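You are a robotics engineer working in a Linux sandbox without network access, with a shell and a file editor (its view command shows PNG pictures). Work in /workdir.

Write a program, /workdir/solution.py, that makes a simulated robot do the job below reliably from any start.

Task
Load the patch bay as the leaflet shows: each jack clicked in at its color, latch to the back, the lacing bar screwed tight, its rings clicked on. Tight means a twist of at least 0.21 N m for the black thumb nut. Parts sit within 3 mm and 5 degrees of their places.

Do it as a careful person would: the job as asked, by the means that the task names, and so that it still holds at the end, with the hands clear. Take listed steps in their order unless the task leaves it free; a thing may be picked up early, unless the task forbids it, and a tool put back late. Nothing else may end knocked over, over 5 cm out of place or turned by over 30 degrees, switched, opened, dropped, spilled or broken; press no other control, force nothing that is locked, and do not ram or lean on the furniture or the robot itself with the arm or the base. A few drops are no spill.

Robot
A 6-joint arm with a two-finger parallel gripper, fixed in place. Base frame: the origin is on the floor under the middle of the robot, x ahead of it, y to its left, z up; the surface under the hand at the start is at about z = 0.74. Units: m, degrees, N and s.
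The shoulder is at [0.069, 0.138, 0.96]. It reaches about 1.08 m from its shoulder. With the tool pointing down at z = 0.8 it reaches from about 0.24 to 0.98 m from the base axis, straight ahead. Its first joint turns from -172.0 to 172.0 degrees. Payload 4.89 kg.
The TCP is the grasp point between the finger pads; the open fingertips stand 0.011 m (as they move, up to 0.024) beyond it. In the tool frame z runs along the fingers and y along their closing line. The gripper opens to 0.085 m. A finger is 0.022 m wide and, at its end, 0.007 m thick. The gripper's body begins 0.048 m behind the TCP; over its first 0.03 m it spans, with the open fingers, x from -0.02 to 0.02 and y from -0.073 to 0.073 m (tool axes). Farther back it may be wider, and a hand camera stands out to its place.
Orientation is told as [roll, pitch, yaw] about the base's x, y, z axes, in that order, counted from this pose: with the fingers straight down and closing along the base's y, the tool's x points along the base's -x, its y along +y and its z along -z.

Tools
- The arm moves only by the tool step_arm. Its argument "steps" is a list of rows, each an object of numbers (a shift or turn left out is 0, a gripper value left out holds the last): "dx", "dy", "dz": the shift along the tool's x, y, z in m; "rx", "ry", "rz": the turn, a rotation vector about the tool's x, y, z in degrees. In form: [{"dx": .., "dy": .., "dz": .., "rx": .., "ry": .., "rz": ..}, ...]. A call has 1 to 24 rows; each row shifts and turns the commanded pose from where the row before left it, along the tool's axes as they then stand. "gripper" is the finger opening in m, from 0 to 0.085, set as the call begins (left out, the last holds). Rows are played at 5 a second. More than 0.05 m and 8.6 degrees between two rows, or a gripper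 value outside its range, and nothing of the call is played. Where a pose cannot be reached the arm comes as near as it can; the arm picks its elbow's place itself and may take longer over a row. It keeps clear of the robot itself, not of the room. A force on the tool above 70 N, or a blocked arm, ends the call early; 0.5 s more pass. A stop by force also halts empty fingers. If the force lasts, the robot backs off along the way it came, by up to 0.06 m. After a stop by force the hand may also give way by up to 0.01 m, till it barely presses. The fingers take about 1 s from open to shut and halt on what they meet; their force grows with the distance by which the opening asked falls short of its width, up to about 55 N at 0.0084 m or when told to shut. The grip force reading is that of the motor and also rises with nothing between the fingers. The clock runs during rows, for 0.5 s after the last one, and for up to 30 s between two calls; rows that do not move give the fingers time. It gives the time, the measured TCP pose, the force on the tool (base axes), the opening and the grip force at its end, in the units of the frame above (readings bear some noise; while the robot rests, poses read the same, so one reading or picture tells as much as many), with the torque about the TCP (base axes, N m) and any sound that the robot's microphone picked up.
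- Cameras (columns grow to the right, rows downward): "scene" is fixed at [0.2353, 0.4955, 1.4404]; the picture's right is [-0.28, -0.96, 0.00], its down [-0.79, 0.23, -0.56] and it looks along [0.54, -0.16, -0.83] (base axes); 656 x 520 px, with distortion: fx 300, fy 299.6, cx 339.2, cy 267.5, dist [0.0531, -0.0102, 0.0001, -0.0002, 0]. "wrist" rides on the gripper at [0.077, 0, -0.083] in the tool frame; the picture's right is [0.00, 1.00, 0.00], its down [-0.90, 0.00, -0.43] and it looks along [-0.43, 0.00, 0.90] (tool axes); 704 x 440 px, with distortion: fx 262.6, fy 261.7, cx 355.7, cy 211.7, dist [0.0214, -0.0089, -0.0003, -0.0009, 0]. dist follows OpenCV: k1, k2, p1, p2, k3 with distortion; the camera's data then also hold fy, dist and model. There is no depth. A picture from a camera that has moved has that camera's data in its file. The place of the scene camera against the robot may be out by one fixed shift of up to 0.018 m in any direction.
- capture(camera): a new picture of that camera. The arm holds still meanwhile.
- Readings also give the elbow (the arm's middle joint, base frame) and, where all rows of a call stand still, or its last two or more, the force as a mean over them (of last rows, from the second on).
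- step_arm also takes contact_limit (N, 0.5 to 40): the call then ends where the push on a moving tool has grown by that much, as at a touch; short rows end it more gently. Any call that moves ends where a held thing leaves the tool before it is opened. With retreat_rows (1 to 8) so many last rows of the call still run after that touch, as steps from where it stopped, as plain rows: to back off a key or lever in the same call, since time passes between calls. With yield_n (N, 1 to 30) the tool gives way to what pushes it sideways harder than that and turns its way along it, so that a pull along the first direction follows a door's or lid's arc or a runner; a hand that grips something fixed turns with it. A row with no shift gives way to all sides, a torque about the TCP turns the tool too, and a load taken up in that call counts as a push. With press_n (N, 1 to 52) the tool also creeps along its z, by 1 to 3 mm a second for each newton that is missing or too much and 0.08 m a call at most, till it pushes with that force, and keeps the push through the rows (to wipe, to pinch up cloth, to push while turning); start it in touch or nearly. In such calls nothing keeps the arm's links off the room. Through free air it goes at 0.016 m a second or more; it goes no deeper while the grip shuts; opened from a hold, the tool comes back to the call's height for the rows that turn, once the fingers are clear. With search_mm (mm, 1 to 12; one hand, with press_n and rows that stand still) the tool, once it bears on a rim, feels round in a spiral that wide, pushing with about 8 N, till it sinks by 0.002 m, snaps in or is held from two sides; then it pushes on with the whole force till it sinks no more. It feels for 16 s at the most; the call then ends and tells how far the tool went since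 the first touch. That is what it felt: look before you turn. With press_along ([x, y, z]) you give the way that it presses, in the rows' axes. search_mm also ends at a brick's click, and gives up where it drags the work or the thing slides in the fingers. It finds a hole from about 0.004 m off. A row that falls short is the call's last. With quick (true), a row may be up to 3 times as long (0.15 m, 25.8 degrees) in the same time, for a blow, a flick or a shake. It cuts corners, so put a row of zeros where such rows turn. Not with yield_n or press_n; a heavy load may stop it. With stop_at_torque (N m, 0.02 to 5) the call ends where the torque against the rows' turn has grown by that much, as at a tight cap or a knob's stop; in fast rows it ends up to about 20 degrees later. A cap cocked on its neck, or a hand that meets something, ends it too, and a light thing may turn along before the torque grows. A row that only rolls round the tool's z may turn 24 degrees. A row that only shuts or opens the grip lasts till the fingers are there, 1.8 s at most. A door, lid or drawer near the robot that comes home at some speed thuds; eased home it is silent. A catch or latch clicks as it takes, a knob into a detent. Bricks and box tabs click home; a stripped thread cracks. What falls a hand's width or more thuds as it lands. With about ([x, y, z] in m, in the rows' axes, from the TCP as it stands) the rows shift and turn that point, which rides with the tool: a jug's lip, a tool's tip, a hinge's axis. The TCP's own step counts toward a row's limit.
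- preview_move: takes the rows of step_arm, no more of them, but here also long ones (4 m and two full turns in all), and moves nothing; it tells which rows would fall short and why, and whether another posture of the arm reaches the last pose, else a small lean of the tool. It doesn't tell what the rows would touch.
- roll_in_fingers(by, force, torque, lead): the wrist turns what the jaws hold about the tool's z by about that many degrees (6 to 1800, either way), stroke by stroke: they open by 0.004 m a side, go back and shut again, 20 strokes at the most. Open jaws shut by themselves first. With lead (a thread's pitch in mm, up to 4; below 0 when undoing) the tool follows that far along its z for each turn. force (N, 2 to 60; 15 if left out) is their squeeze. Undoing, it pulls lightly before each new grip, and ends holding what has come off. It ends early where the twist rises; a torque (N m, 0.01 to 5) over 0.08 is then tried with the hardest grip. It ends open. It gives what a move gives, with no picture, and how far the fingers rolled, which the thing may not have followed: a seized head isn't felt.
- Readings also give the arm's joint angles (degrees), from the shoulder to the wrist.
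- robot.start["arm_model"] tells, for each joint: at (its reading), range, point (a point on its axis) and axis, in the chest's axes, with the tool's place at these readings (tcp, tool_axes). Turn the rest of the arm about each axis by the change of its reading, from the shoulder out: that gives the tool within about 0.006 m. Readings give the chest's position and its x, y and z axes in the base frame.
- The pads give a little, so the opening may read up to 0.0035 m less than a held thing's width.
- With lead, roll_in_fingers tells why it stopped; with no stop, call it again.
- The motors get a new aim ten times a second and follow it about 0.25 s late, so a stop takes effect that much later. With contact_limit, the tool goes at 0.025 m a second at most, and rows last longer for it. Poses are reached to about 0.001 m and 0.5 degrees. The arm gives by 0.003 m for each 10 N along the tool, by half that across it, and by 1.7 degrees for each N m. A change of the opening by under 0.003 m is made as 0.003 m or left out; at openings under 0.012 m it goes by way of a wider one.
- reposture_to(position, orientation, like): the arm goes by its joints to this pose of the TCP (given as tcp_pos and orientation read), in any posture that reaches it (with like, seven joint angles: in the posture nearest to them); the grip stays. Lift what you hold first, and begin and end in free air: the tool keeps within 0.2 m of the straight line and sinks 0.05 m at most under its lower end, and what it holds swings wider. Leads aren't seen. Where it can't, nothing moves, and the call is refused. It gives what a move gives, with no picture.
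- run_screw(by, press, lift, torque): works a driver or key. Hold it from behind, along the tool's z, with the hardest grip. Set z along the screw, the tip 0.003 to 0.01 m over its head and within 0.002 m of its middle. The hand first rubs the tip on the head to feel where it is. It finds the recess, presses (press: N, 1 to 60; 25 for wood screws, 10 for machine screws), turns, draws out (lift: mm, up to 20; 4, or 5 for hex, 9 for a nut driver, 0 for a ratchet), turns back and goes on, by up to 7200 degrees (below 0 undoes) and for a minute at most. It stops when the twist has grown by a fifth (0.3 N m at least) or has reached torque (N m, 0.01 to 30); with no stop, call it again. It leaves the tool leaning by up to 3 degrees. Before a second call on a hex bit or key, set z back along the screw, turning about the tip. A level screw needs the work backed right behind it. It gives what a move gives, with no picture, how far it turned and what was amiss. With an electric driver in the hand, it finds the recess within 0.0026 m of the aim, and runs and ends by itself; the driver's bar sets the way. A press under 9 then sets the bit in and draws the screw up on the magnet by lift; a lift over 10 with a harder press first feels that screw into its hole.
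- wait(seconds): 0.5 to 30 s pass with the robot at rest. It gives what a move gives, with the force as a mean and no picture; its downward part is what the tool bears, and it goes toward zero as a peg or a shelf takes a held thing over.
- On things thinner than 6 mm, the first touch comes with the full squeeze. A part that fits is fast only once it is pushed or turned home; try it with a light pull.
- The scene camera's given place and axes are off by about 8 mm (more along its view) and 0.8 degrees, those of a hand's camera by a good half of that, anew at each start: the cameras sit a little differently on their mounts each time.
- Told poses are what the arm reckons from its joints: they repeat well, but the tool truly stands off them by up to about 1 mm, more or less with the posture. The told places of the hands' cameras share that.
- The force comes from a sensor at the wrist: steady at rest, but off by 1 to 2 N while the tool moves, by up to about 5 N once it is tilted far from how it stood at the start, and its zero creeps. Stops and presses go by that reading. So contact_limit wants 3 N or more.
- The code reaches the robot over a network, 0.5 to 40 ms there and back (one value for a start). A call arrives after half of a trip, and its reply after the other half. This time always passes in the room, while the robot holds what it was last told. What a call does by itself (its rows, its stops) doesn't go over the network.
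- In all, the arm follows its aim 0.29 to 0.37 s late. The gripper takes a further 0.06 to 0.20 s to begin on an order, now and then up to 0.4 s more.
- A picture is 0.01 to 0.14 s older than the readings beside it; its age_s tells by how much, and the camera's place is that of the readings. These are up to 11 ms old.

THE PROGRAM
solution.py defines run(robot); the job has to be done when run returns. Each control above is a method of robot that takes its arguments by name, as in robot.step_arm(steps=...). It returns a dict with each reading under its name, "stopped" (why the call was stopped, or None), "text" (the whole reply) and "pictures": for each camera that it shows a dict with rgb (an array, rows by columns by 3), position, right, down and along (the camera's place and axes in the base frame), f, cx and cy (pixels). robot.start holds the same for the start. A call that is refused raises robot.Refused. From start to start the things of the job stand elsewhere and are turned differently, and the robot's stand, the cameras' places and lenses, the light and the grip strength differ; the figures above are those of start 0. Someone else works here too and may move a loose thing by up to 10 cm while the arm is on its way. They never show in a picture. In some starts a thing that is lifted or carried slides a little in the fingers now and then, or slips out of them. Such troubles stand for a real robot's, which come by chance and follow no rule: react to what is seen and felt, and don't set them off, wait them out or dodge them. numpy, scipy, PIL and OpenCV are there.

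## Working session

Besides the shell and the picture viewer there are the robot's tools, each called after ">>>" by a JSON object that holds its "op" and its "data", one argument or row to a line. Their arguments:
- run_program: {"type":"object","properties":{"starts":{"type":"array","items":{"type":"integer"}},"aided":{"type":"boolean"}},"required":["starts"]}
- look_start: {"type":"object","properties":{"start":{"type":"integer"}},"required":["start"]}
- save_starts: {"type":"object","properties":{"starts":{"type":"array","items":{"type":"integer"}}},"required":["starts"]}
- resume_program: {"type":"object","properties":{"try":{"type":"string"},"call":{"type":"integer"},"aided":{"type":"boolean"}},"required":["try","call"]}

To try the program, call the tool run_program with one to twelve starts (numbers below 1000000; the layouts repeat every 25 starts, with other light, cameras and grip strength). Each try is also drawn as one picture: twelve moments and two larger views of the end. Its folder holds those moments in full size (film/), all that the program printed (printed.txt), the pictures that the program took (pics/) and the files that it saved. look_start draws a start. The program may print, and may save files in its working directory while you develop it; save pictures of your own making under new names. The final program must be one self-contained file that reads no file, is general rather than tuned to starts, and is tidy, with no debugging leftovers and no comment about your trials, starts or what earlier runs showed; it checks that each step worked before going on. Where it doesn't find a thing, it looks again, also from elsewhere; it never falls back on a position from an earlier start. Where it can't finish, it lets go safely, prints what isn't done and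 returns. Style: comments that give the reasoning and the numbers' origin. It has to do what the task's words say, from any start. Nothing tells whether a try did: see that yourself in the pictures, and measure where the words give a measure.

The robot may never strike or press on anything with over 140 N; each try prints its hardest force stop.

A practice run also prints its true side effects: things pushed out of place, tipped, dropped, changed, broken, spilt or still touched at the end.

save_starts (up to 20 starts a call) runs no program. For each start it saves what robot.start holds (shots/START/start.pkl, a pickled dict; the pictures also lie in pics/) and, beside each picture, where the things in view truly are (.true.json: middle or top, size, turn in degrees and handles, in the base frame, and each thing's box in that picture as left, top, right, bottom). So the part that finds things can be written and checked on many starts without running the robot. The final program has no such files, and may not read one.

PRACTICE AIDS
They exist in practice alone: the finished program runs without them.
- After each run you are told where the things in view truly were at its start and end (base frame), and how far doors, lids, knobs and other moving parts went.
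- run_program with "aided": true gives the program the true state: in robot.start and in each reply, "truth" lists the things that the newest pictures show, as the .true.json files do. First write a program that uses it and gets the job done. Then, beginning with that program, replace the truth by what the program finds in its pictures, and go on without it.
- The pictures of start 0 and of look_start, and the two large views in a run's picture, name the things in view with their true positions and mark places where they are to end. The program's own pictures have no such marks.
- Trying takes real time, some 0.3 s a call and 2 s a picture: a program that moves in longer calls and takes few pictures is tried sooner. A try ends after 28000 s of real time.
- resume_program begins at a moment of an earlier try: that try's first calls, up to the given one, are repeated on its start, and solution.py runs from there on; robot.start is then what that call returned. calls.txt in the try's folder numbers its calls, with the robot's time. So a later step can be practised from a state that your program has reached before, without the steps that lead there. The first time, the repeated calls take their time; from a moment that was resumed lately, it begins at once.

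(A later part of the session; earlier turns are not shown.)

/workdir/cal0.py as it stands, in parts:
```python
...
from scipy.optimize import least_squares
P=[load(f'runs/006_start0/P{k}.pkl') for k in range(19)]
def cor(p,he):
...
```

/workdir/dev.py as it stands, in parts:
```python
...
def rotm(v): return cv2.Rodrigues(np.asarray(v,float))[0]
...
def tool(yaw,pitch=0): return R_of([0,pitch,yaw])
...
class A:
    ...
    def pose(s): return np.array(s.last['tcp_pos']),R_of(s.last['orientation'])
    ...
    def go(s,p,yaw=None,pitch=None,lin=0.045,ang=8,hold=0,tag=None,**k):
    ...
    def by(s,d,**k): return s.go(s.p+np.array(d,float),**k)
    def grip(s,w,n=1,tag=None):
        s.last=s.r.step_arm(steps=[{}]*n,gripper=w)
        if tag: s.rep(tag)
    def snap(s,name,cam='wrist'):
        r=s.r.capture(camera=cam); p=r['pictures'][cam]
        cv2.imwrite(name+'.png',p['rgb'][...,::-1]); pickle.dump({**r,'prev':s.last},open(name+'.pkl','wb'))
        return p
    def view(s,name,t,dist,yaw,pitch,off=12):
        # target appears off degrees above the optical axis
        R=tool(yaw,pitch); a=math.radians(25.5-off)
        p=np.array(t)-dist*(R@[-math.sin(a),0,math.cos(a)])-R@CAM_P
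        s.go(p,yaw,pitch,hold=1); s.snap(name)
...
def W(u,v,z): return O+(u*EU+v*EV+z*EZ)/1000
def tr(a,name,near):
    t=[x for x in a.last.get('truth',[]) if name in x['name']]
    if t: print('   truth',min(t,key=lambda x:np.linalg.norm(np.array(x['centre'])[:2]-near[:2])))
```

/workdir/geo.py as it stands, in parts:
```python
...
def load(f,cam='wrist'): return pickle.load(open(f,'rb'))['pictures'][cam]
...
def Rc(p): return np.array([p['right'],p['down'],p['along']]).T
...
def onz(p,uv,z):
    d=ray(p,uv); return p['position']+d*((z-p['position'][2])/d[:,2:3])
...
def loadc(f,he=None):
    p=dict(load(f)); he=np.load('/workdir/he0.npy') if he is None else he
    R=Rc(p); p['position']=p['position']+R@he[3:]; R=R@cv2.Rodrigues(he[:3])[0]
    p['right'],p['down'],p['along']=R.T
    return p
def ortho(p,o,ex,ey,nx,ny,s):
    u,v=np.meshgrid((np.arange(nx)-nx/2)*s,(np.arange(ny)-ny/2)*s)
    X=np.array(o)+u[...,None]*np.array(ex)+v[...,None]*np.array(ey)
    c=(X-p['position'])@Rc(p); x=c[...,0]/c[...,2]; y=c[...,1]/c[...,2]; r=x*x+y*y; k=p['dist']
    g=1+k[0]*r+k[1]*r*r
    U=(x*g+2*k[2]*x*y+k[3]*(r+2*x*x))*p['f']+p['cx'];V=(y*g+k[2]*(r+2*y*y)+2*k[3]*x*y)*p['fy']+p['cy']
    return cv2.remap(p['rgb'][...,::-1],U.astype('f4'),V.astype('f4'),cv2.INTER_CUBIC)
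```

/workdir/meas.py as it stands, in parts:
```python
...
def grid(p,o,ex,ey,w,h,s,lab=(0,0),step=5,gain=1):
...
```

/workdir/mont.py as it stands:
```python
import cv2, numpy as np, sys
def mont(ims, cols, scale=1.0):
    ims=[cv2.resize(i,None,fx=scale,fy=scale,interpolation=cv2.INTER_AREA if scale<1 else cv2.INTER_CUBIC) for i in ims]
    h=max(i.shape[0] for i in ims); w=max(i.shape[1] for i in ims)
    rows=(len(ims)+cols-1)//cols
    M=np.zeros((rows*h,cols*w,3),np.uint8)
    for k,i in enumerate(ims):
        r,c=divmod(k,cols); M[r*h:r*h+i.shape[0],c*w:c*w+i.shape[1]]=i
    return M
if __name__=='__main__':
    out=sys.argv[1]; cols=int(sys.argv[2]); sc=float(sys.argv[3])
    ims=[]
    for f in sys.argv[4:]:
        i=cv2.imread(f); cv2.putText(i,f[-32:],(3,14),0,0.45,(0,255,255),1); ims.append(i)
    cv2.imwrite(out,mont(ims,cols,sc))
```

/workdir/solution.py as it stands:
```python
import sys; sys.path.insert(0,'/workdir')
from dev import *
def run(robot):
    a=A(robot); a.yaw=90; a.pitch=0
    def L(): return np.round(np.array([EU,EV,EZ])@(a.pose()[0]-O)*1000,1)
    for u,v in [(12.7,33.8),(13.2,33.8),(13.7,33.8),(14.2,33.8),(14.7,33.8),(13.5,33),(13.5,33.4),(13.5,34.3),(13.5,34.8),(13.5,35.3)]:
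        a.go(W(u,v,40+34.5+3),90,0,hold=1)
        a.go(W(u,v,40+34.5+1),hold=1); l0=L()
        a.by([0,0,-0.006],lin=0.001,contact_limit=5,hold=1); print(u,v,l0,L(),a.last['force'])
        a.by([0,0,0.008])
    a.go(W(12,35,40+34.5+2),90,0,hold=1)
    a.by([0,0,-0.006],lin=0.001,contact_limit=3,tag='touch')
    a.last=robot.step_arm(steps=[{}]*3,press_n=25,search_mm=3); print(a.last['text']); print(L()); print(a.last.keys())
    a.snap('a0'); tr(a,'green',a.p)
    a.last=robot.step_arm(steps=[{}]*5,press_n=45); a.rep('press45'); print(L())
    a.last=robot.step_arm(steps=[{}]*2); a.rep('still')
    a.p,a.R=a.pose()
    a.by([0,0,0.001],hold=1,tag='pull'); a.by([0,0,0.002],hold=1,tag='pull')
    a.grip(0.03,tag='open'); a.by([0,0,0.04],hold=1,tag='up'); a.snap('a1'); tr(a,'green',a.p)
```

View /workdir/v/a.png

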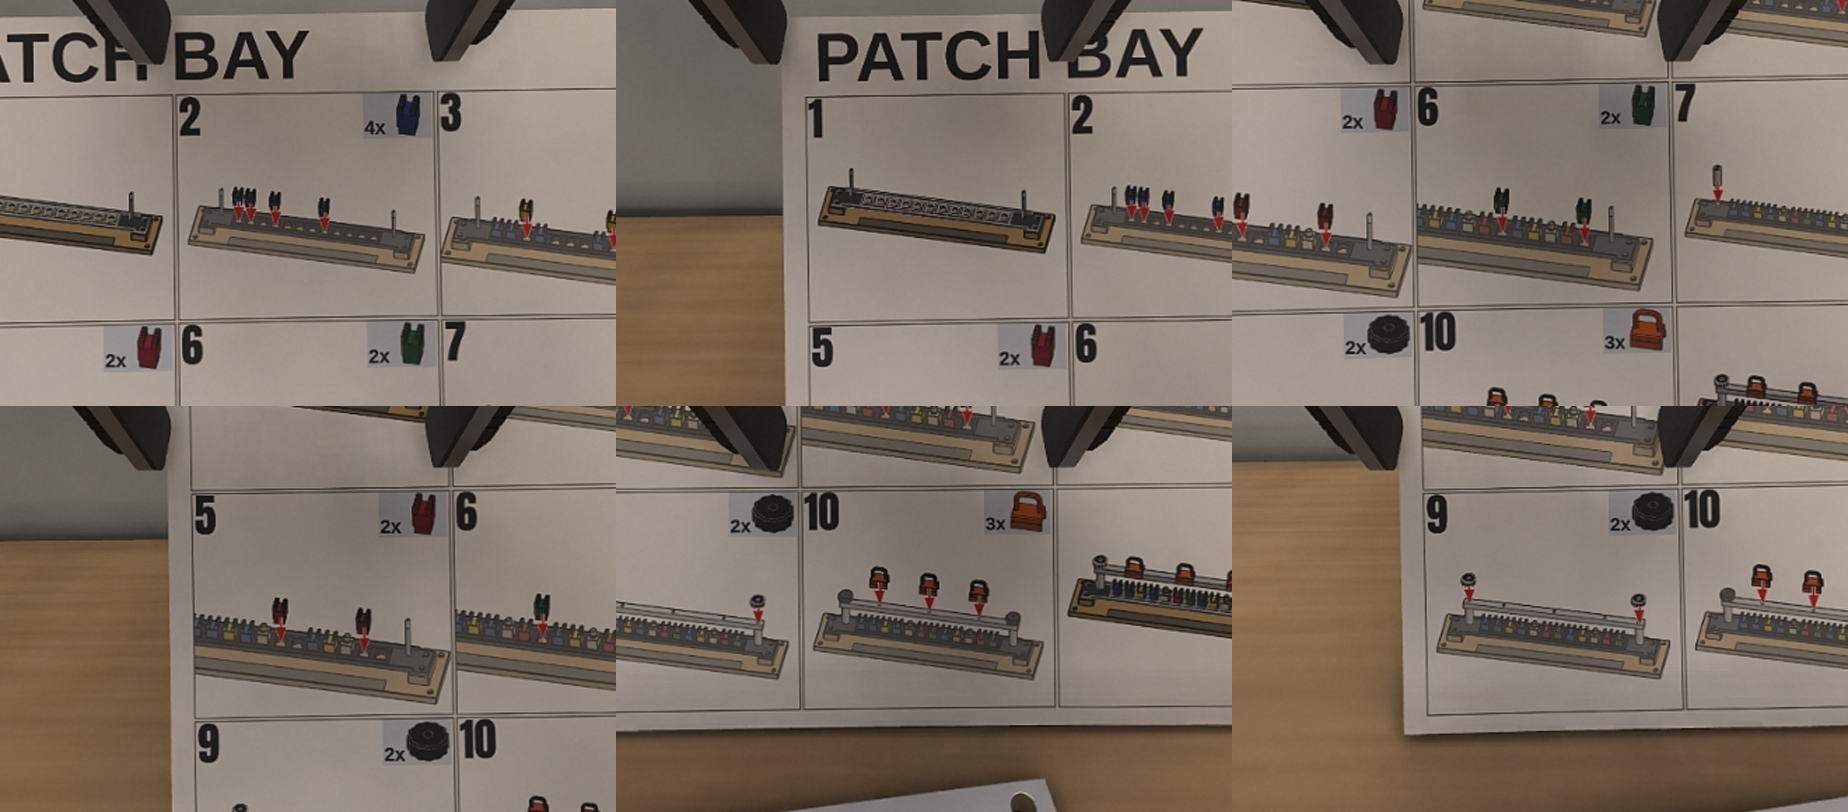

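View /workdir/v/b.png

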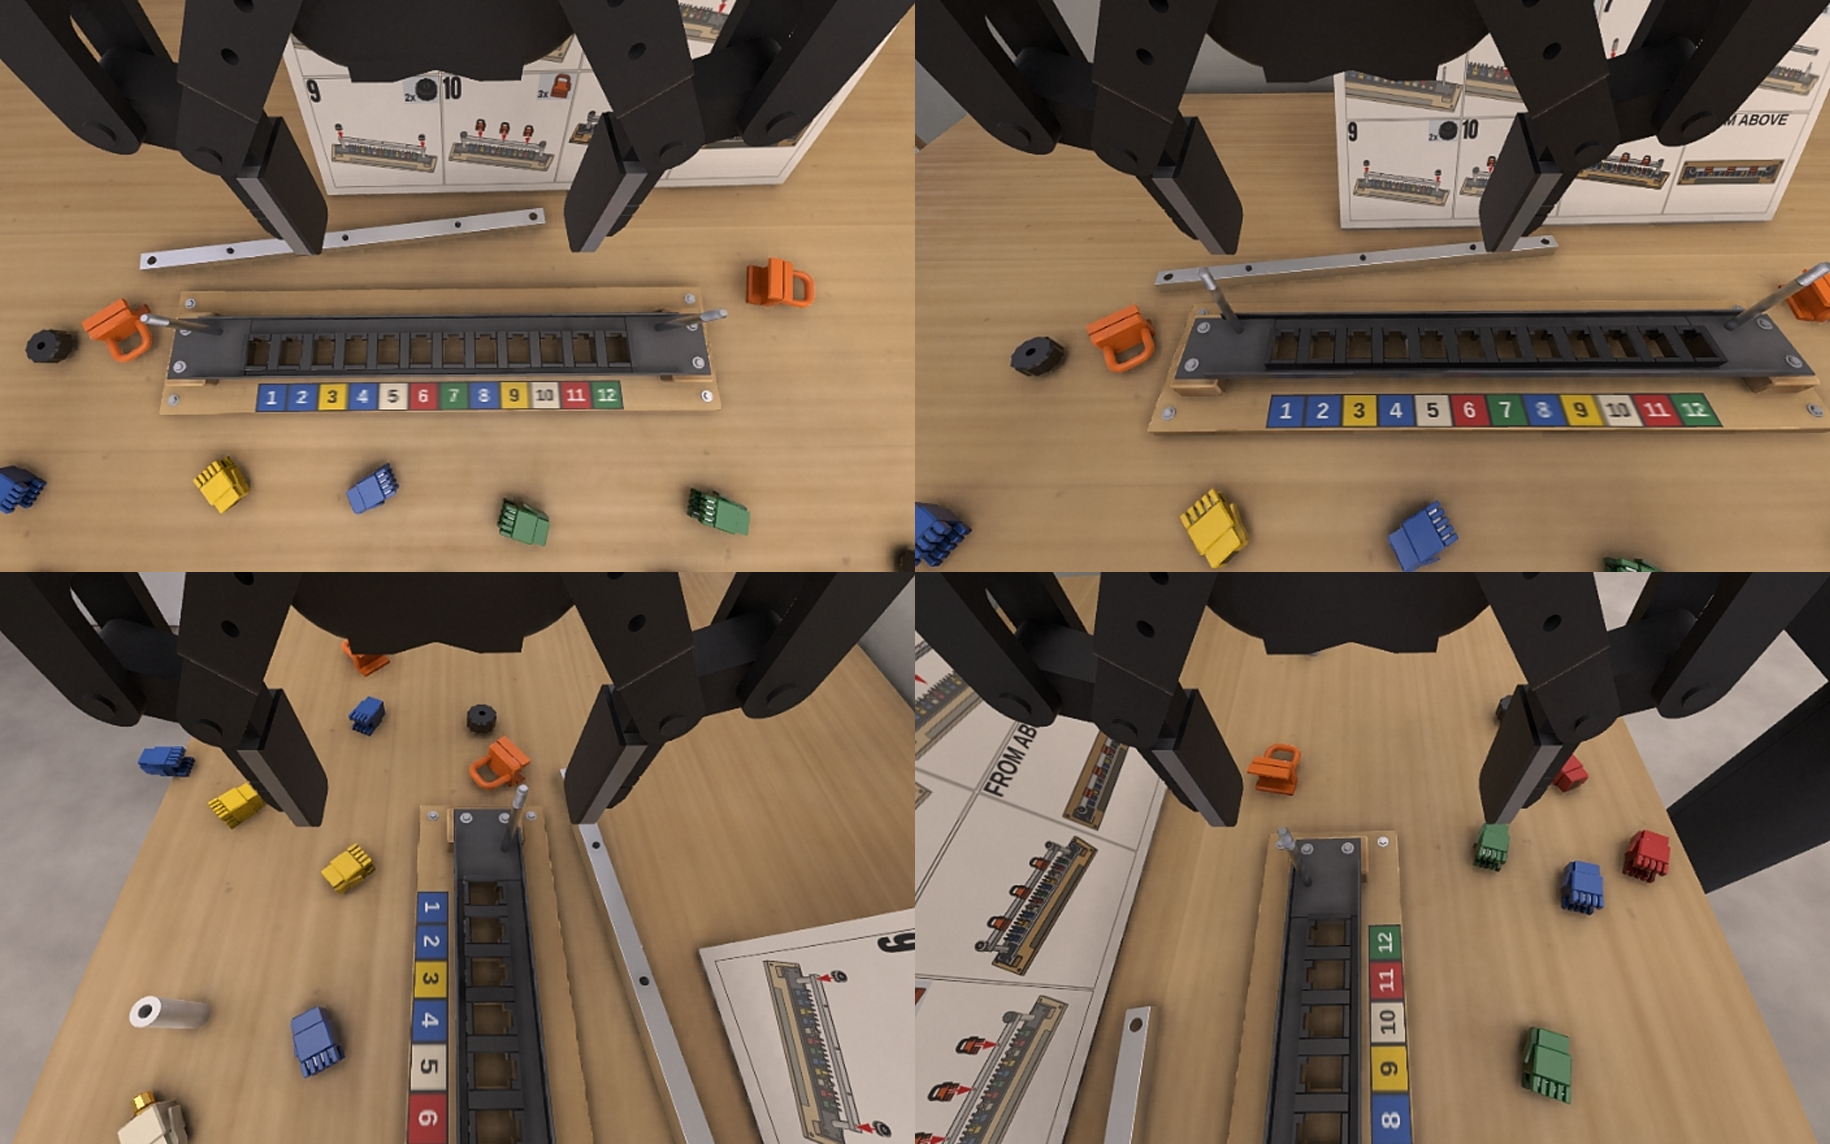

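```bash
cd /workdir && python3 - <<'E'
from meas import *
from mont import mont
d='runs/006_start0/'
ims=[]
def g(n,c,z,w=50,h=50,s=0.12,st=5):
    p=loadc(d+n+'.pkl') if '/' not in n else loadc(n)
    o=np.array([c[0],c[1],0.74+z/1000]); 
    im=grid(p,o,[1,0,0],[0,1,0],w,h,s,lab=(c[0]*1000,c[1]*1000),step=st); cv2.putText(im,n[-8:]+' z%g'%z,(30,40),0,0.5,(255,255,255)); ims.append(im)
g('S0',(0.465,0.464),42); 
for n in ['N0','R0','R2','R4']:
    p=loadc(d+n+'.pkl'); X=onz(p,[(355,152)],0.755)[0]; print(n,X)
    g(n,np.round(X[:2]/0.005)*0.005,17.5 if n[0]=='N' else 24,w=70,h=70,s=0.168,st=10)
p=loadc(d+'P0.pkl')
for uv in [(704-151/1.3,440-260/1.3),(704-533/1.3,440-215/1.3),(704-50/1.3,440-340/1.3),(704-115/1.3,440-328/1.3),(704-780/1.3,440-283/1.3),(704-910/1.3,440-560/1.3)]:
    print(onz(p,[uv],0.755))
X=onz(p,[(704-151/1.3,440-260/1.3),(704-533/1.3,440-215/1.3)],0.753)
for x in X: g('P0',np.round(x[:2]/0.005)*0.005,13)
cv2.imwrite('v/a.png',mont(ims,4))
E
cat runs/004_start0/solution.py | head -40
```

```text
N0 [0.48549947 0.04870654 0.755     ]
R0 [0.69096989 0.11063146 0.755     ]
R2 [0.68971841 0.1162871  0.755     ]
R4 [0.68434589 0.10861766 0.755     ]
[[0.7269645  0.64830555 0.755     ]]
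[[0.76587384 0.31809021 0.755     ]]
[[0.65891778 0.71774333 0.755     ]]
[[0.66830955 0.6664431  0.755     ]]
[[0.70144255 0.11858361 0.755     ]]
[[0.49900691 0.07045547 0.755     ]]
import numpy as np, cv2, math, pickle, os
from scipy.spatial.transform import Rotation as Rot
R0=np.diag([-1.,1.,-1.])
def R_of(o): return Rot.from_euler('xyz',o,degrees=True).as_matrix()@R0
def o_of(R): return Rot.from_matrix(R@R0).as_euler('xyz',degrees=True)
CAM_P=np.array([0.077,0,-0.083]); CAM_A=np.array([-0.4307,0,0.9025])
class A:
    def __init__(s,robot):
        s.r=robot; s.last=robot.start; s.n=0; s.shots=[]
    def pose(s): return np.array(s.last['tcp_pos']),R_of(s.last['orientation'])
    def rows(s,p0,Ra,p1,Rb,lin=0.045,ang=8):
        rv=Rot.from_matrix(Ra.T@Rb).as_rotvec()
        n=max(1,math.ceil(np.linalg.norm(p1-p0)/lin),math.ceil(np.degrees(np.linalg.norm(rv))/ang))
        out=[];R=Ra
        for i in range(n):
            d=R.T@(p1-p0)/n; r=np.degrees(rv)/n
            out.append(dict(dx=float(d[0]),dy=float(d[1]),dz=float(d[2]),rx=float(r[0]),ry=float(r[1]),rz=float(r[2])))
            R=R@Rot.from_rotvec(rv/n).as_matrix()
        return out
    def go(s,p,R,lin=0.045,ang=8,**k):
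        p0,Ra=s.pose(); rows=s.rows(p0,Ra,np.array(p,float),R,lin,ang)
        while rows:
            s.last=s.r.step_arm(steps=rows[:24],**k); rows=rows[24:]
            if s.last['stopped']: print('STOP',s.last['stopped']); break
        p1,R1=s.pose()
        print('go err',np.round((p1-p)*1000,1),np.round(np.degrees(Rot.from_matrix(R1@R.T).as_rotvec()),2),'t',s.last['time'],'F',s.last['force'],'J',s.last['joint angles'])
        return s.last
    def snap(s,name,cam='wrist'):
        r=s.r.capture(camera=cam); p=r['pictures'][cam]
        cv2.imwrite(name+'.png',p['rgb'][...,::-1]); pickle.dump({**r},open(name+'.pkl','wb'))
        return p
    def cam_at(s,target,dist,R):
        c=np.array(target)-dist*(R@CAM_A)
        return c-R@CAM_P
def run(robot):
    a=A(robot)
    a.go([0.70,0.15,1.05],R_of([0,-34,0]))
    R=R_of([0,-34,0]); k=0
    for r,f in enumerate([0.76,0.46,0.17]):
        for y in ([0.14,0.245,0.35,0.455] if r%2==0 else [0.455,0.35,0.245,0.14]):
```

View /workdir/v/a.png

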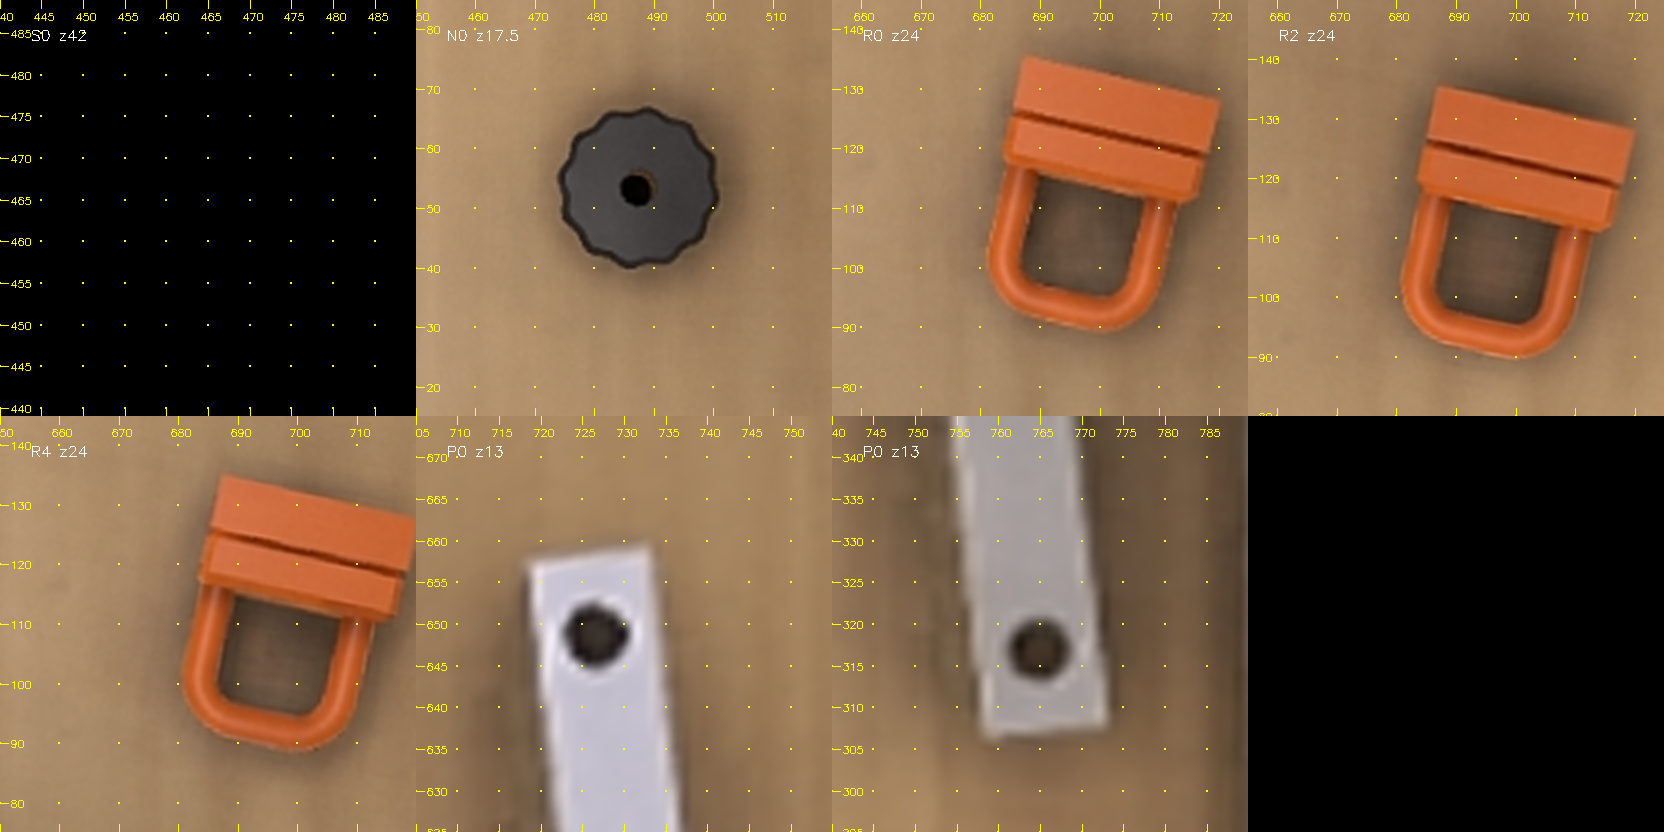

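```bash
cd /workdir && cat >> dev.py <<'E'
import geo
def corr(p):
    p=dict(p); he=np.load('/workdir/he0.npy'); R=geo.Rc(p); p['position']=p['position']+R@he[3:]; R=R@rotm(he[:3]); p['right'],p['down'],p['along']=R.T; return p
def disc(p,c,z,r,sign):
    im=geo.ortho(corr(p),[c[0],c[1],z],[1,0,0],[0,1,0],400,400,0.00015).astype('f4')[...,0]
    n=int(r/0.00015)+15; y,x=np.mgrid[-n:n+1,-n:n+1]; d=np.hypot(x,y)*0.00015
    T=(sign*np.tanh((r-d)/0.0004)*np.exp(-((r-d)/0.0012)**2)).astype('f4')
    m=cv2.matchTemplate(im,T,cv2.TM_CCORR); _,mx,_,(a,b)=cv2.minMaxLoc(m)
    return np.array([c[0]+(a+n-200)*0.00015,c[1]+(b+n-200)*0.00015,z])
def LL(a): return np.round(np.array([EU,EV,EZ])@(a.pose()[0]-O)*1000,1)
E
cat > solution.py <<'E'
import sys; sys.path.insert(0,'/workdir')
from dev import *
def run(robot):
    a=A(robot)
    for k,(c,u) in enumerate([((0.465,0.464),-168.25),((0.68,-0.062),167.75)]):
        a.grip(0.03)
        a.view(f's{k}a',[*c,0.782],0.16,0,25,off=12); p=pickle.load(open(f's{k}a.pkl','rb'))['pictures']['wrist']
        x=disc(p,c,0.782,0.0075,1); print('spacer',x)
        a.go([x[0],x[1],0.84],0,0); a.go([x[0],x[1],0.7855],hold=1,tag='at'); a.snap(f's{k}b')
        a.grip(0.0,tag='grip'); a.snap(f's{k}c'); a.by([0,0,0.13]); a.snap(f's{k}d')
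        a.go(W(u,50.1,96+45.5+15),0,0,hold=1); a.go(W(u,50.1,96+45.5+3),hold=2,tag='over'); a.snap(f's{k}e')
        a.by([0,0,-0.012],lin=0.002,contact_limit=3,hold=1,tag='touch'); print(LL(a))
        if a.last['stopped']:
            a.last=robot.step_arm(steps=[{}]*3,press_n=8,search_mm=3); print(a.last['text'][:400]); print(LL(a)); a.p,a.R=a.pose()
        a.go([a.p[0],a.p[1],0.74+0.070],lin=0.005,contact_limit=8,hold=1,tag='down'); print(LL(a)); a.snap(f's{k}f')
        a.grip(0.03,tag='open'); a.by([0,0,0.08]); a.snap(f's{k}g'); tr(a,'spacer',a.p)
    hs=[]
    for k,c in enumerate([(0.7265,0.649),(0.765,0.316)]):
        for j,(yaw,pitch) in enumerate([(0,25),(0,-5)]):
            a.view(f'b{k}{j}',[*c,0.75],0.20,yaw,pitch); p=pickle.load(open(f'b{k}{j}.pkl','rb'))['pictures']['wrist']
            x=disc(p,c,0.75,0.0037,-1); print('hole',x)
            if j==0: hs.append(x)
    c=(hs[0]+hs[1])/2; d=hs[0]-hs[1]; yaw=math.degrees(math.atan2(d[1],d[0])); print(c,yaw,np.linalg.norm(d))
    a.go([c[0],c[1],0.90],yaw,0); a.go([c[0],c[1],0.74+0.0255],hold=1,tag='at'); a.snap('b2')
    a.grip(0.0,tag='grip'); a.snap('b3'); a.by([0,0,0.12],lin=0.02,hold=2,tag='lift'); a.snap('b4'); a.snap('b4s','scene')
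    a.go(W(-0.25,50.1,96+25.5+15),PA+180,0,lin=0.02,hold=1); a.go(W(-0.25,50.1,96+25.5+3),hold=2,tag='over'); a.snap('b5')
    a.by([0,0,-0.012],lin=0.002,contact_limit=3,hold=1,tag='touch'); print(LL(a)); a.snap('b6'); tr(a,'lacing',a.p)
E
```

```text
(no output)
```

>>> {"op": "run_program", "data": {
  "starts": [0],
  "aided": true
}}

```text
start 0: the program crashed; ended at 47 s after 43 calls; force stops 0; side effects: none; picture: runs/011_start0/film.png
truly, at the start (base frame, m): lacing bar middle [0.747, 0.482, 0.748], turned -83.0 degrees; bar spacer middle [0.465, 0.464, 0.761], turned -88.0 degrees; bar spacer middle [0.68, -0.062, 0.761], turned -142.0 degrees; blue network jack middle [0.474, 0.229, 0.748], turned -103.0 degrees; blue network jack middle [0.546, 0.727, 0.748], turned 66.0 degrees; yellow network jack middle [0.452, 0.622, 0.748], turned 46.0 degrees; blue network jack middle [0.544, 0.449, 0.748], turned 119.0 degrees; cream coax coupler middle [0.465, 0.41, 0.748], turned -43.0 degrees; red network jack middle [0.421, 0.205, 0.748], turned -114.0 degrees; green network jack middle [0.523, 0.337, 0.748], turned -105.0 degrees; blue network jack middle [0.38, 0.665, 0.748], turned -179.0 degrees; yellow network jack middle [0.55, 0.562, 0.748], turned -134.0 degrees; cream coax coupler middle [0.468, 0.685, 0.748], turned 59.0 degrees; red network jack middle [0.456, 0.123, 0.748], turned 114.0 degrees; green network jack middle [0.53, 0.194, 0.748], turned -106.0 degrees; black thumb nut middle [0.655, 0.72, 0.749], turned -120.0 degrees
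truly, at the end (base frame, m): lacing bar middle [0.747, 0.482, 0.748], turned -83.0 degrees; bar spacer middle [0.662, 0.568, 0.793], turned -88.0 degrees; bar spacer middle [0.662, 0.232, 0.793], turned -142.0 degrees; blue network jack middle [0.546, 0.727, 0.748], turned 66.0 degrees; yellow network jack middle [0.452, 0.622, 0.748], turned 46.0 degrees; blue network jack middle [0.544, 0.449, 0.748], turned 119.0 degrees; cream coax coupler middle [0.465, 0.41, 0.748], turned -43.0 degrees; green network jack middle [0.523, 0.337, 0.748], turned -105.0 degrees; blue network jack middle [0.38, 0.665, 0.748], turned -179.0 degrees; yellow network jack middle [0.55, 0.562, 0.748], turned -134.0 degrees; cream coax coupler middle [0.468, 0.685, 0.748], turned 59.0 degrees; black thumb nut middle [0.655, 0.72, 0.749], turned -120.0 degrees; cable ring middle [0.663, 0.657, 0.752], turned -55.0 degrees; cable ring middle [0.699, 0.109, 0.752], turned -13.0 degrees; cable ring middle [0.532, 0.822, 0.752], turned -135.0 degrees; leaflet middle [0.892, 0.295, 0.873], turned -89.0 degrees
1  
   truth {'name': 'bar spacer', 'centre': [0.662, 0.568, 0.793], 'size': [0.015, 0.015, 0.042], 'yaw': -88.0, 'tilt': 0, 'foot_top_z': [0.772, 0.814]}
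spacer [ 0.68015 -0.06065  0.782  ]
at 29.1 [0.6797, -0.0604, 0.7854] e [-0.3  0.2 -0.1] [0.0, 0.1, -0.1] F [0.5, -0.1, 0.4] T [0.0, 0.04, 0.01] w 0.0296 0.0  
grip 30.6 [0.6797, -0.0604, 0.7855] e [-0.3  0.2  0. ] [0.0, 0.1, -0.1] F [1.0, -0.1, 0.0] T [0.01, 0.1, 0.01] w 0.0148 55.0  
over 35.5 [0.6613, 0.2324, 0.8856] e [-0.5 -0.2  0.8] [0.0, 0.1, -0.1] F [0.9, 0.2, 0.3] T [-0.02, 0.1, 0.01] w 0.0148 55.4  
touch 37.6 [0.6611, 0.2324, 0.8726] e [-0.5 -0.1 -0.1] [0.0, 0.1, -0.1] F [0.8, -0.7, 0.6] T [0.1, 0.11, 0.0] w 0.0148 55.1  
[168.   49.3 132.6]
down 41.0 [0.6619, 0.2325, 0.8175] e [ 0.3 -0.   0. ] [0.0, 0.1, -0.1] F [1.3, -0.1, 0.3] T [0.0, 0.13, -0.02] w 0.0148 54.5 stopped in row 14: the force on the tool changed by as much as was ask 
[167.9  50.1  77.5]
open 42.3 [0.6619, 0.2325, 0.8175] e [ 0.3 -0.   0. ] [0.0, 0.0, -0.1] F [1.3, 0.0, 0.0] T [-0.01, 0.17, -0.02] w 0.0304 0.0  
   truth {'name': 'bar spacer', 'centre': [0.662, 0.232, 0.793], 'size': [0.015, 0.015, 0.042], 'yaw': -142.0, 'tilt': 0, 'foot_top_z': [0.772, 0.814]}
off 45.8 [0.7508, 0.5021, 0.8588] e [ -50.3 -146.9   20.6] [0.2, 16.1, 0.0] F [1.1, -0.7, 0.5] T [0.06, 0.11, -0.03] w 0.0304 0.2  
hole [0.72725 0.6505  0.75   ]
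off 46.8 [0.7497, 0.5046, 0.8584] e [   2.7 -144.4   -5.3] [0.3, 16.0, 0.0] F [0.9, -0.8, -0.2] T [0.11, 0.09, -0.06] w 0.0304 0.1  
hole [0.7274  0.65065 0.75   ]
Traceback (most recent call last):
  File "solution.py", line 20, in run
    a.view(f'b{k}{j}',[*c,0.75],0.20,yaw,pitch); p=pickle.load(open(f'b{k}{j}.pkl','rb'))['pictures']['wrist']
    ~~~~~~^^^^^^^^^^^^^^^^^^^^^^^^^^^^^^^^^^^^^
  File "/workdir/dev.py", line 66, in view
    s.go(p,yaw,pitch,hold=1); s.snap(name)
    ~~~~^^^^^^^^^^^^^^^^^^^^
  File "/workdir/dev.py", line 44, in go
    s.last=s.r.step_arm(steps=rows[:24],**k); rows=rows[24:]
           ~~~~~~~~~~~~^^^^^^^^^^^^^^^^^^^^^
Refused: row 1 steps farther than a row can; nothing moved
```

```bash
cd /workdir && cat runs/011_start0/printed.txt | head -12; tail -8 runs/011_start0/calls.txt | cut -c1-300; python3 - <<'E'
import pickle
for n in ['b00','b01']:
    r=pickle.load(open(f'runs/011_start0/{n}.pkl','rb')); print(r['prev']['text'][:1200]); print(r['pictures']['wrist']['right'],r['pictures']['wrist']['position'])
E
```

```text
spacer [0.46485 0.46505 0.782  ]
at 7.6 [0.465, 0.4658, 0.7858] e [0.1 0.6 0.2] [-0.1, 0.0, 0.0] F [0.8, -0.3, 0.0] T [0.01, 0.11, 0.01] w 0.0296 0.0  
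grip 9.1 [0.465, 0.4658, 0.7859] e [0.1 0.6 0.3] [-0.1, 0.0, 0.0] F [0.9, 0.1, 0.6] T [-0.02, 0.13, 0.0] w 0.0148 54.9  
over 13.6 [0.6613, 0.5687, 0.885] e [-0.1  0.1  0.4] [0.1, 0.1, 0.0] F [0.5, -0.2, 0.2] T [0.04, 0.05, 0.0] w 0.0148 54.5  
touch 15.7 [0.6617, 0.569, 0.8727] e [0.2 0.3 0.1] [0.1, 0.1, 0.0] F [0.9, -0.3, -0.2] T [0.02, 0.08, -0.01] w 0.0148 54.4  
[-168.6   50.3  132.7]
down 19.1 [0.6613, 0.5689, 0.8175] e [-0.2  0.2  0. ] [0.1, 0.1, 0.0] F [0.7, -0.2, 0.9] T [0.06, 0.03, 0.01] w 0.0148 54.3 stopped in row 14: the force on the tool changed by as much as was ask 
[-168.5   49.9   77.5]
open 20.4 [0.6613, 0.5689, 0.8175] e [-0.2  0.2  0. ] [0.1, 0.1, 0.0] F [0.4, -0.3, 0.3] T [0.04, 0.03, 0.0] w 0.0296 0.1  
   truth {'name': 'bar spacer', 'centre': [0.662, 0.568, 0.793], 'size': [0.015, 0.015, 0.042], 'yaw': -88.0, 'tilt': 0, 'foot_top_z': [0.772, 0.814]}
spacer [ 0.68015 -0.06065  0.782  ]
at 29.1 [0.6797, -0.0604, 0.7854] e [-0.3  0.2 -0.1] [0.0, 0.1, -0.1] F [0.5, -0.1, 0.4] T [0.0, 0.04, 0.01] w 0.0296 0.0  
35 41.0 s capture
36 42.3 s step_arm
37 43.4 s step_arm
38 43.4 s capture
39 45.8 s step_arm
40 45.8 s capture
41 46.8 s step_arm
42 46.8 s capture
time: 45.8
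tcp_pos: [0.7508, 0.5021, 0.8588]
orientation: [0.2, 16.1, 0.0]
force: [1.1, -0.7, 0.5]
torque: [0.06, 0.11, -0.03]
width: 0.0304
grasp_force: 0.2
joint angles: [25.0, 78.1, 0.0, 1.9, 65.4, 83.1, 24.1]
elbow: [0.4339, 0.182, 1.048]
out of reach, approached as far as the arm can: row 7 (row 7: joint 3 at its end (1 is at the shoulder); short by 0.024 m and 2.0 degrees)
joints allow a turn about the tool's z of: [150.0, -200.0]
chest position: [0.0, -0.0002, 0.96]
chest axes: [[1.0, 0.0, 0.0], [0.0, 1.0, 0.0], [0.0, 0.0, 1.0]]
[0.0018 1.     0.0062] [0.6995 0.5014 0.9597]
time: 46.8
tcp_pos: [0.7497, 0.5046, 0.8584]
orientation: [0.3, 16.0, 0.0]
force: [0.9, -0.8, -0.2]
torque: [0.11, 0.09, -0.06]
width: 0.0304
grasp_force: 0.1
joint angles: [25.2, 78.4, 0.0, 1.1, 65.1, 83.0, 24.3]
elbow: [0.434, 0.1829, 1.045]
out of reach, approached as far as the arm can: row 1 (row 1: joint 3 at its end (1 is at the shoulder); short by 0.034 m and 1.0 degrees)
joints allow a turn about the tool's z of: [150.0, -200.0]
chest position: [0.0, -0.0002, 0.96]
chest axes: [[1.0, 0.0, 0.0], [0.0, 1.0, 0.0], [0.0, 0.0, 1.0]]
[0.0017 1.     0.0069] [0.6985 0.5036 0.9593]
```

```bash
cd /workdir && cat > solution.py <<'E'
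import sys; sys.path.insert(0,'/workdir')
from dev import *
def run(robot):
    a=A(robot); a.yaw=0; a.pitch=0
    hs=[]
    for k,c in enumerate([(0.7265,0.649),(0.765,0.316)]):
        for j,(yaw,pitch) in enumerate([(40,-8),(-20,0)] if k else [(40,-8),(70,-10)]):
            a.view(f'b{k}{j}',[*c,0.75],0.24,yaw,pitch); p=pickle.load(open(f'b{k}{j}.pkl','rb'))['pictures']['wrist']
            x=disc(p,c,0.75,0.0037,-1); print('hole',x)
            if j==0: hs.append(x)
    c=(hs[0]+hs[1])/2; d=hs[0]-hs[1]; yaw=math.degrees(math.atan2(d[1],d[0])); print(c,yaw,np.linalg.norm(d))
    a.go([c[0],c[1],0.88],yaw,0); a.go([c[0],c[1],0.74+0.0255],hold=1,tag='at'); a.snap('b2')
    a.grip(0.0,tag='grip'); a.snap('b3'); a.by([0,0,0.12],lin=0.02,hold=2,tag='lift'); a.snap('b4'); a.snap('b4s','scene')
    a.go(W(-0.25,50.1,96+25.5+15),PA+180,0,lin=0.02,hold=1); a.go(W(-0.25,50.1,96+25.5+3),hold=2,tag='over'); a.snap('b5')
    a.by([0,0,-0.012],lin=0.002,contact_limit=3,hold=1,tag='touch'); print(LL(a)); a.snap('b6'); tr(a,'lacing',a.p)
E
```

```text
(no output)
```

>>> {"op": "resume_program", "data": {
  "try": "011_start0",
  "call": 38,
  "aided": true
}}

```text
start 0: the program ran to its end; ended at 68 s after 21 calls; force stops 0; side effects: pp bar is still touched; picture: runs/012_start0/film.png
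truly, at the start (base frame, m): lacing bar middle [0.747, 0.482, 0.748], turned -83.0 degrees; bar spacer middle [0.465, 0.464, 0.761], turned -88.0 degrees; bar spacer middle [0.68, -0.062, 0.761], turned -142.0 degrees; blue network jack middle [0.474, 0.229, 0.748], turned -103.0 degrees; blue network jack middle [0.546, 0.727, 0.748], turned 66.0 degrees; yellow network jack middle [0.452, 0.622, 0.748], turned 46.0 degrees; blue network jack middle [0.544, 0.449, 0.748], turned 119.0 degrees; cream coax coupler middle [0.465, 0.41, 0.748], turned -43.0 degrees; red network jack middle [0.421, 0.205, 0.748], turned -114.0 degrees; green network jack middle [0.523, 0.337, 0.748], turned -105.0 degrees; blue network jack middle [0.38, 0.665, 0.748], turned -179.0 degrees; yellow network jack middle [0.55, 0.562, 0.748], turned -134.0 degrees; cream coax coupler middle [0.468, 0.685, 0.748], turned 59.0 degrees; red network jack middle [0.456, 0.123, 0.748], turned 114.0 degrees; green network jack middle [0.53, 0.194, 0.748], turned -106.0 degrees; black thumb nut middle [0.655, 0.72, 0.749], turned -120.0 degrees
truly, at the end (base frame, m): lacing bar middle [0.662, 0.399, 0.834], turned -90.0 degrees; bar spacer middle [0.662, 0.568, 0.793], turned -88.0 degrees; bar spacer middle [0.662, 0.232, 0.793], turned -142.0 degrees; blue network jack middle [0.474, 0.229, 0.748], turned -103.0 degrees; blue network jack middle [0.546, 0.727, 0.748], turned 66.0 degrees; yellow network jack middle [0.452, 0.622, 0.748], turned 46.0 degrees; blue network jack middle [0.544, 0.449, 0.748], turned 119.0 degrees; cream coax coupler middle [0.465, 0.41, 0.748], turned -43.0 degrees; red network jack middle [0.421, 0.205, 0.748], turned -114.0 degrees; green network jack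 middle [0.523, 0.337, 0.748], turned -105.0 degrees; blue network jack middle [0.38, 0.665, 0.748], turned -179.0 degrees; yellow network jack middle [0.55, 0.562, 0.748], turned -134.0 degrees; cream coax coupler middle [0.468, 0.685, 0.748], turned 59.0 degrees; red network jack middle [0.456, 0.123, 0.748], turned 114.0 degrees; green network jack middle [0.53, 0.194, 0.748], turned -106.0 degrees; black thumb nut middle [0.655, 0.72, 0.749], turned -120.0 degrees
hole [0.7274  0.65035 0.75   ]
hole [0.7274  0.65005 0.75   ]
hole [0.7659 0.3163 0.75  ]
hole [0.76575 0.316   0.75   ]
[0.74665  0.483325 0.75    ] 96.57445781920117 0.3362612860559478
at 58.4 [0.7469, 0.4837, 0.7649] e [ 0.2  0.3 -0.4] [0.1, -0.1, 96.4] F [1.0, -0.1, 0.5] T [0.0, 0.13, 0.0] w 0.0304 0.0  
grip 59.9 [0.7469, 0.4837, 0.7651] e [ 0.2  0.3 -0.2] [0.1, -0.1, 96.4] F [1.0, -0.4, 0.3] T [0.07, 0.09, 0.01] w 0.0148 54.7  
lift 62.2 [0.7469, 0.4835, 0.8851] e [ 0.1  0.1 -0.2] [0.1, -0.1, 96.4] F [0.9, -0.5, -1.1] T [0.06, 0.12, -0.02] w 0.0148 54.7  
over 65.6 [0.6617, 0.3999, 0.8637] e [ 0.  -0.5 -0.6] [-0.2, 0.0, 90.1] F [1.0, -0.9, -0.2] T [0.13, 0.13, 0.01] w 0.0148 54.5  
touch 67.7 [0.6617, 0.4006, 0.8514] e [ 0.   0.1 -0.7] [-0.2, 0.0, 90.1] F [0.3, -0.3, -0.7] T [0.02, 0.03, -0.01] w 0.0148 54.4  
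[ -0.2  50.1 111.4]
   truth {'name': 'lacing bar', 'centre': [0.662, 0.399, 0.834], 'size': [0.356, 0.015, 0.016], 'yaw': -90.0, 'tilt': 0, 'foot_top_z': [0.826, 0.843]}
```

```bash
cd /workdir && python3 - <<'E'
import cv2
from mont import mont
ims=[cv2.rotate(cv2.imread('runs/'+n+'.png'),cv2.ROTATE_180)[120:440,200:500] for n in ['011_start0/s0b','011_start0/s0d','011_start0/s0e','011_start0/s0f','012_start0/b2','012_start0/b4','012_start0/b5','012_start0/b6']]
cv2.imwrite('v/a.png',mont(ims,4,1.5))
E
cat > solution.py <<'E'
import sys; sys.path.insert(0,'/workdir')
from dev import *
def run(robot):
    a=A(robot); a.yaw=PA+180; a.pitch=0; a.R=tool(a.yaw,0)
    a.by([0,0,-0.02],lin=0.003,contact_limit=8,hold=1,tag='down'); print(LL(a)); tr(a,'lacing',a.p)
    a.grip(0.04); a.by([0,0,0.07]); a.snap('n0')
    for k,(c,u) in enumerate([((0.4872,0.0531),167.75),((0.655,0.72),-168.25)]):
        yw=[0,45][k]
        a.view(f'n{k}a',[*c,0.7575],0.25,yw,[0,-10][k]); p=pickle.load(open(f'n{k}a.pkl','rb'))['pictures']['wrist']
        x=disc(p,c,0.7575,0.003,-1); print('nut',x)
        a.go([x[0],x[1],0.85],yw,0); a.go([x[0],x[1],0.74+0.0235+0.004],hold=1,tag='at'); a.snap(f'n{k}b')
        a.grip(0.0,tag='grip'); a.by([0,0,0.13]); a.snap(f'n{k}c')
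        a.go(W(u,50.1,96+27.5+20),90,0,hold=1); a.go(W(u,50.1,96+27.5+4),hold=2,tag='over'); a.snap(f'n{k}d')
        a.by([0,0,-0.016],lin=0.002,contact_limit=3,hold=1,tag='touch'); print(LL(a)); tr(a,'nut',a.p)
        if k==0:
            for i in range(4):
                a.last=robot.roll_in_fingers(by=1800,force=30,torque=0.3,lead=1.0); print(a.last['text'][:900]); print(LL(a)); tr(a,'nut',a.p)
                if 'twist' in a.last['text']: break
            a.p,a.R=a.pose(); a.yaw=a.last['orientation'][2]
            a.grip(0.045); a.by([0,0,0.07]); a.snap(f'n{k}e')
E
```

```text
(no output)
```

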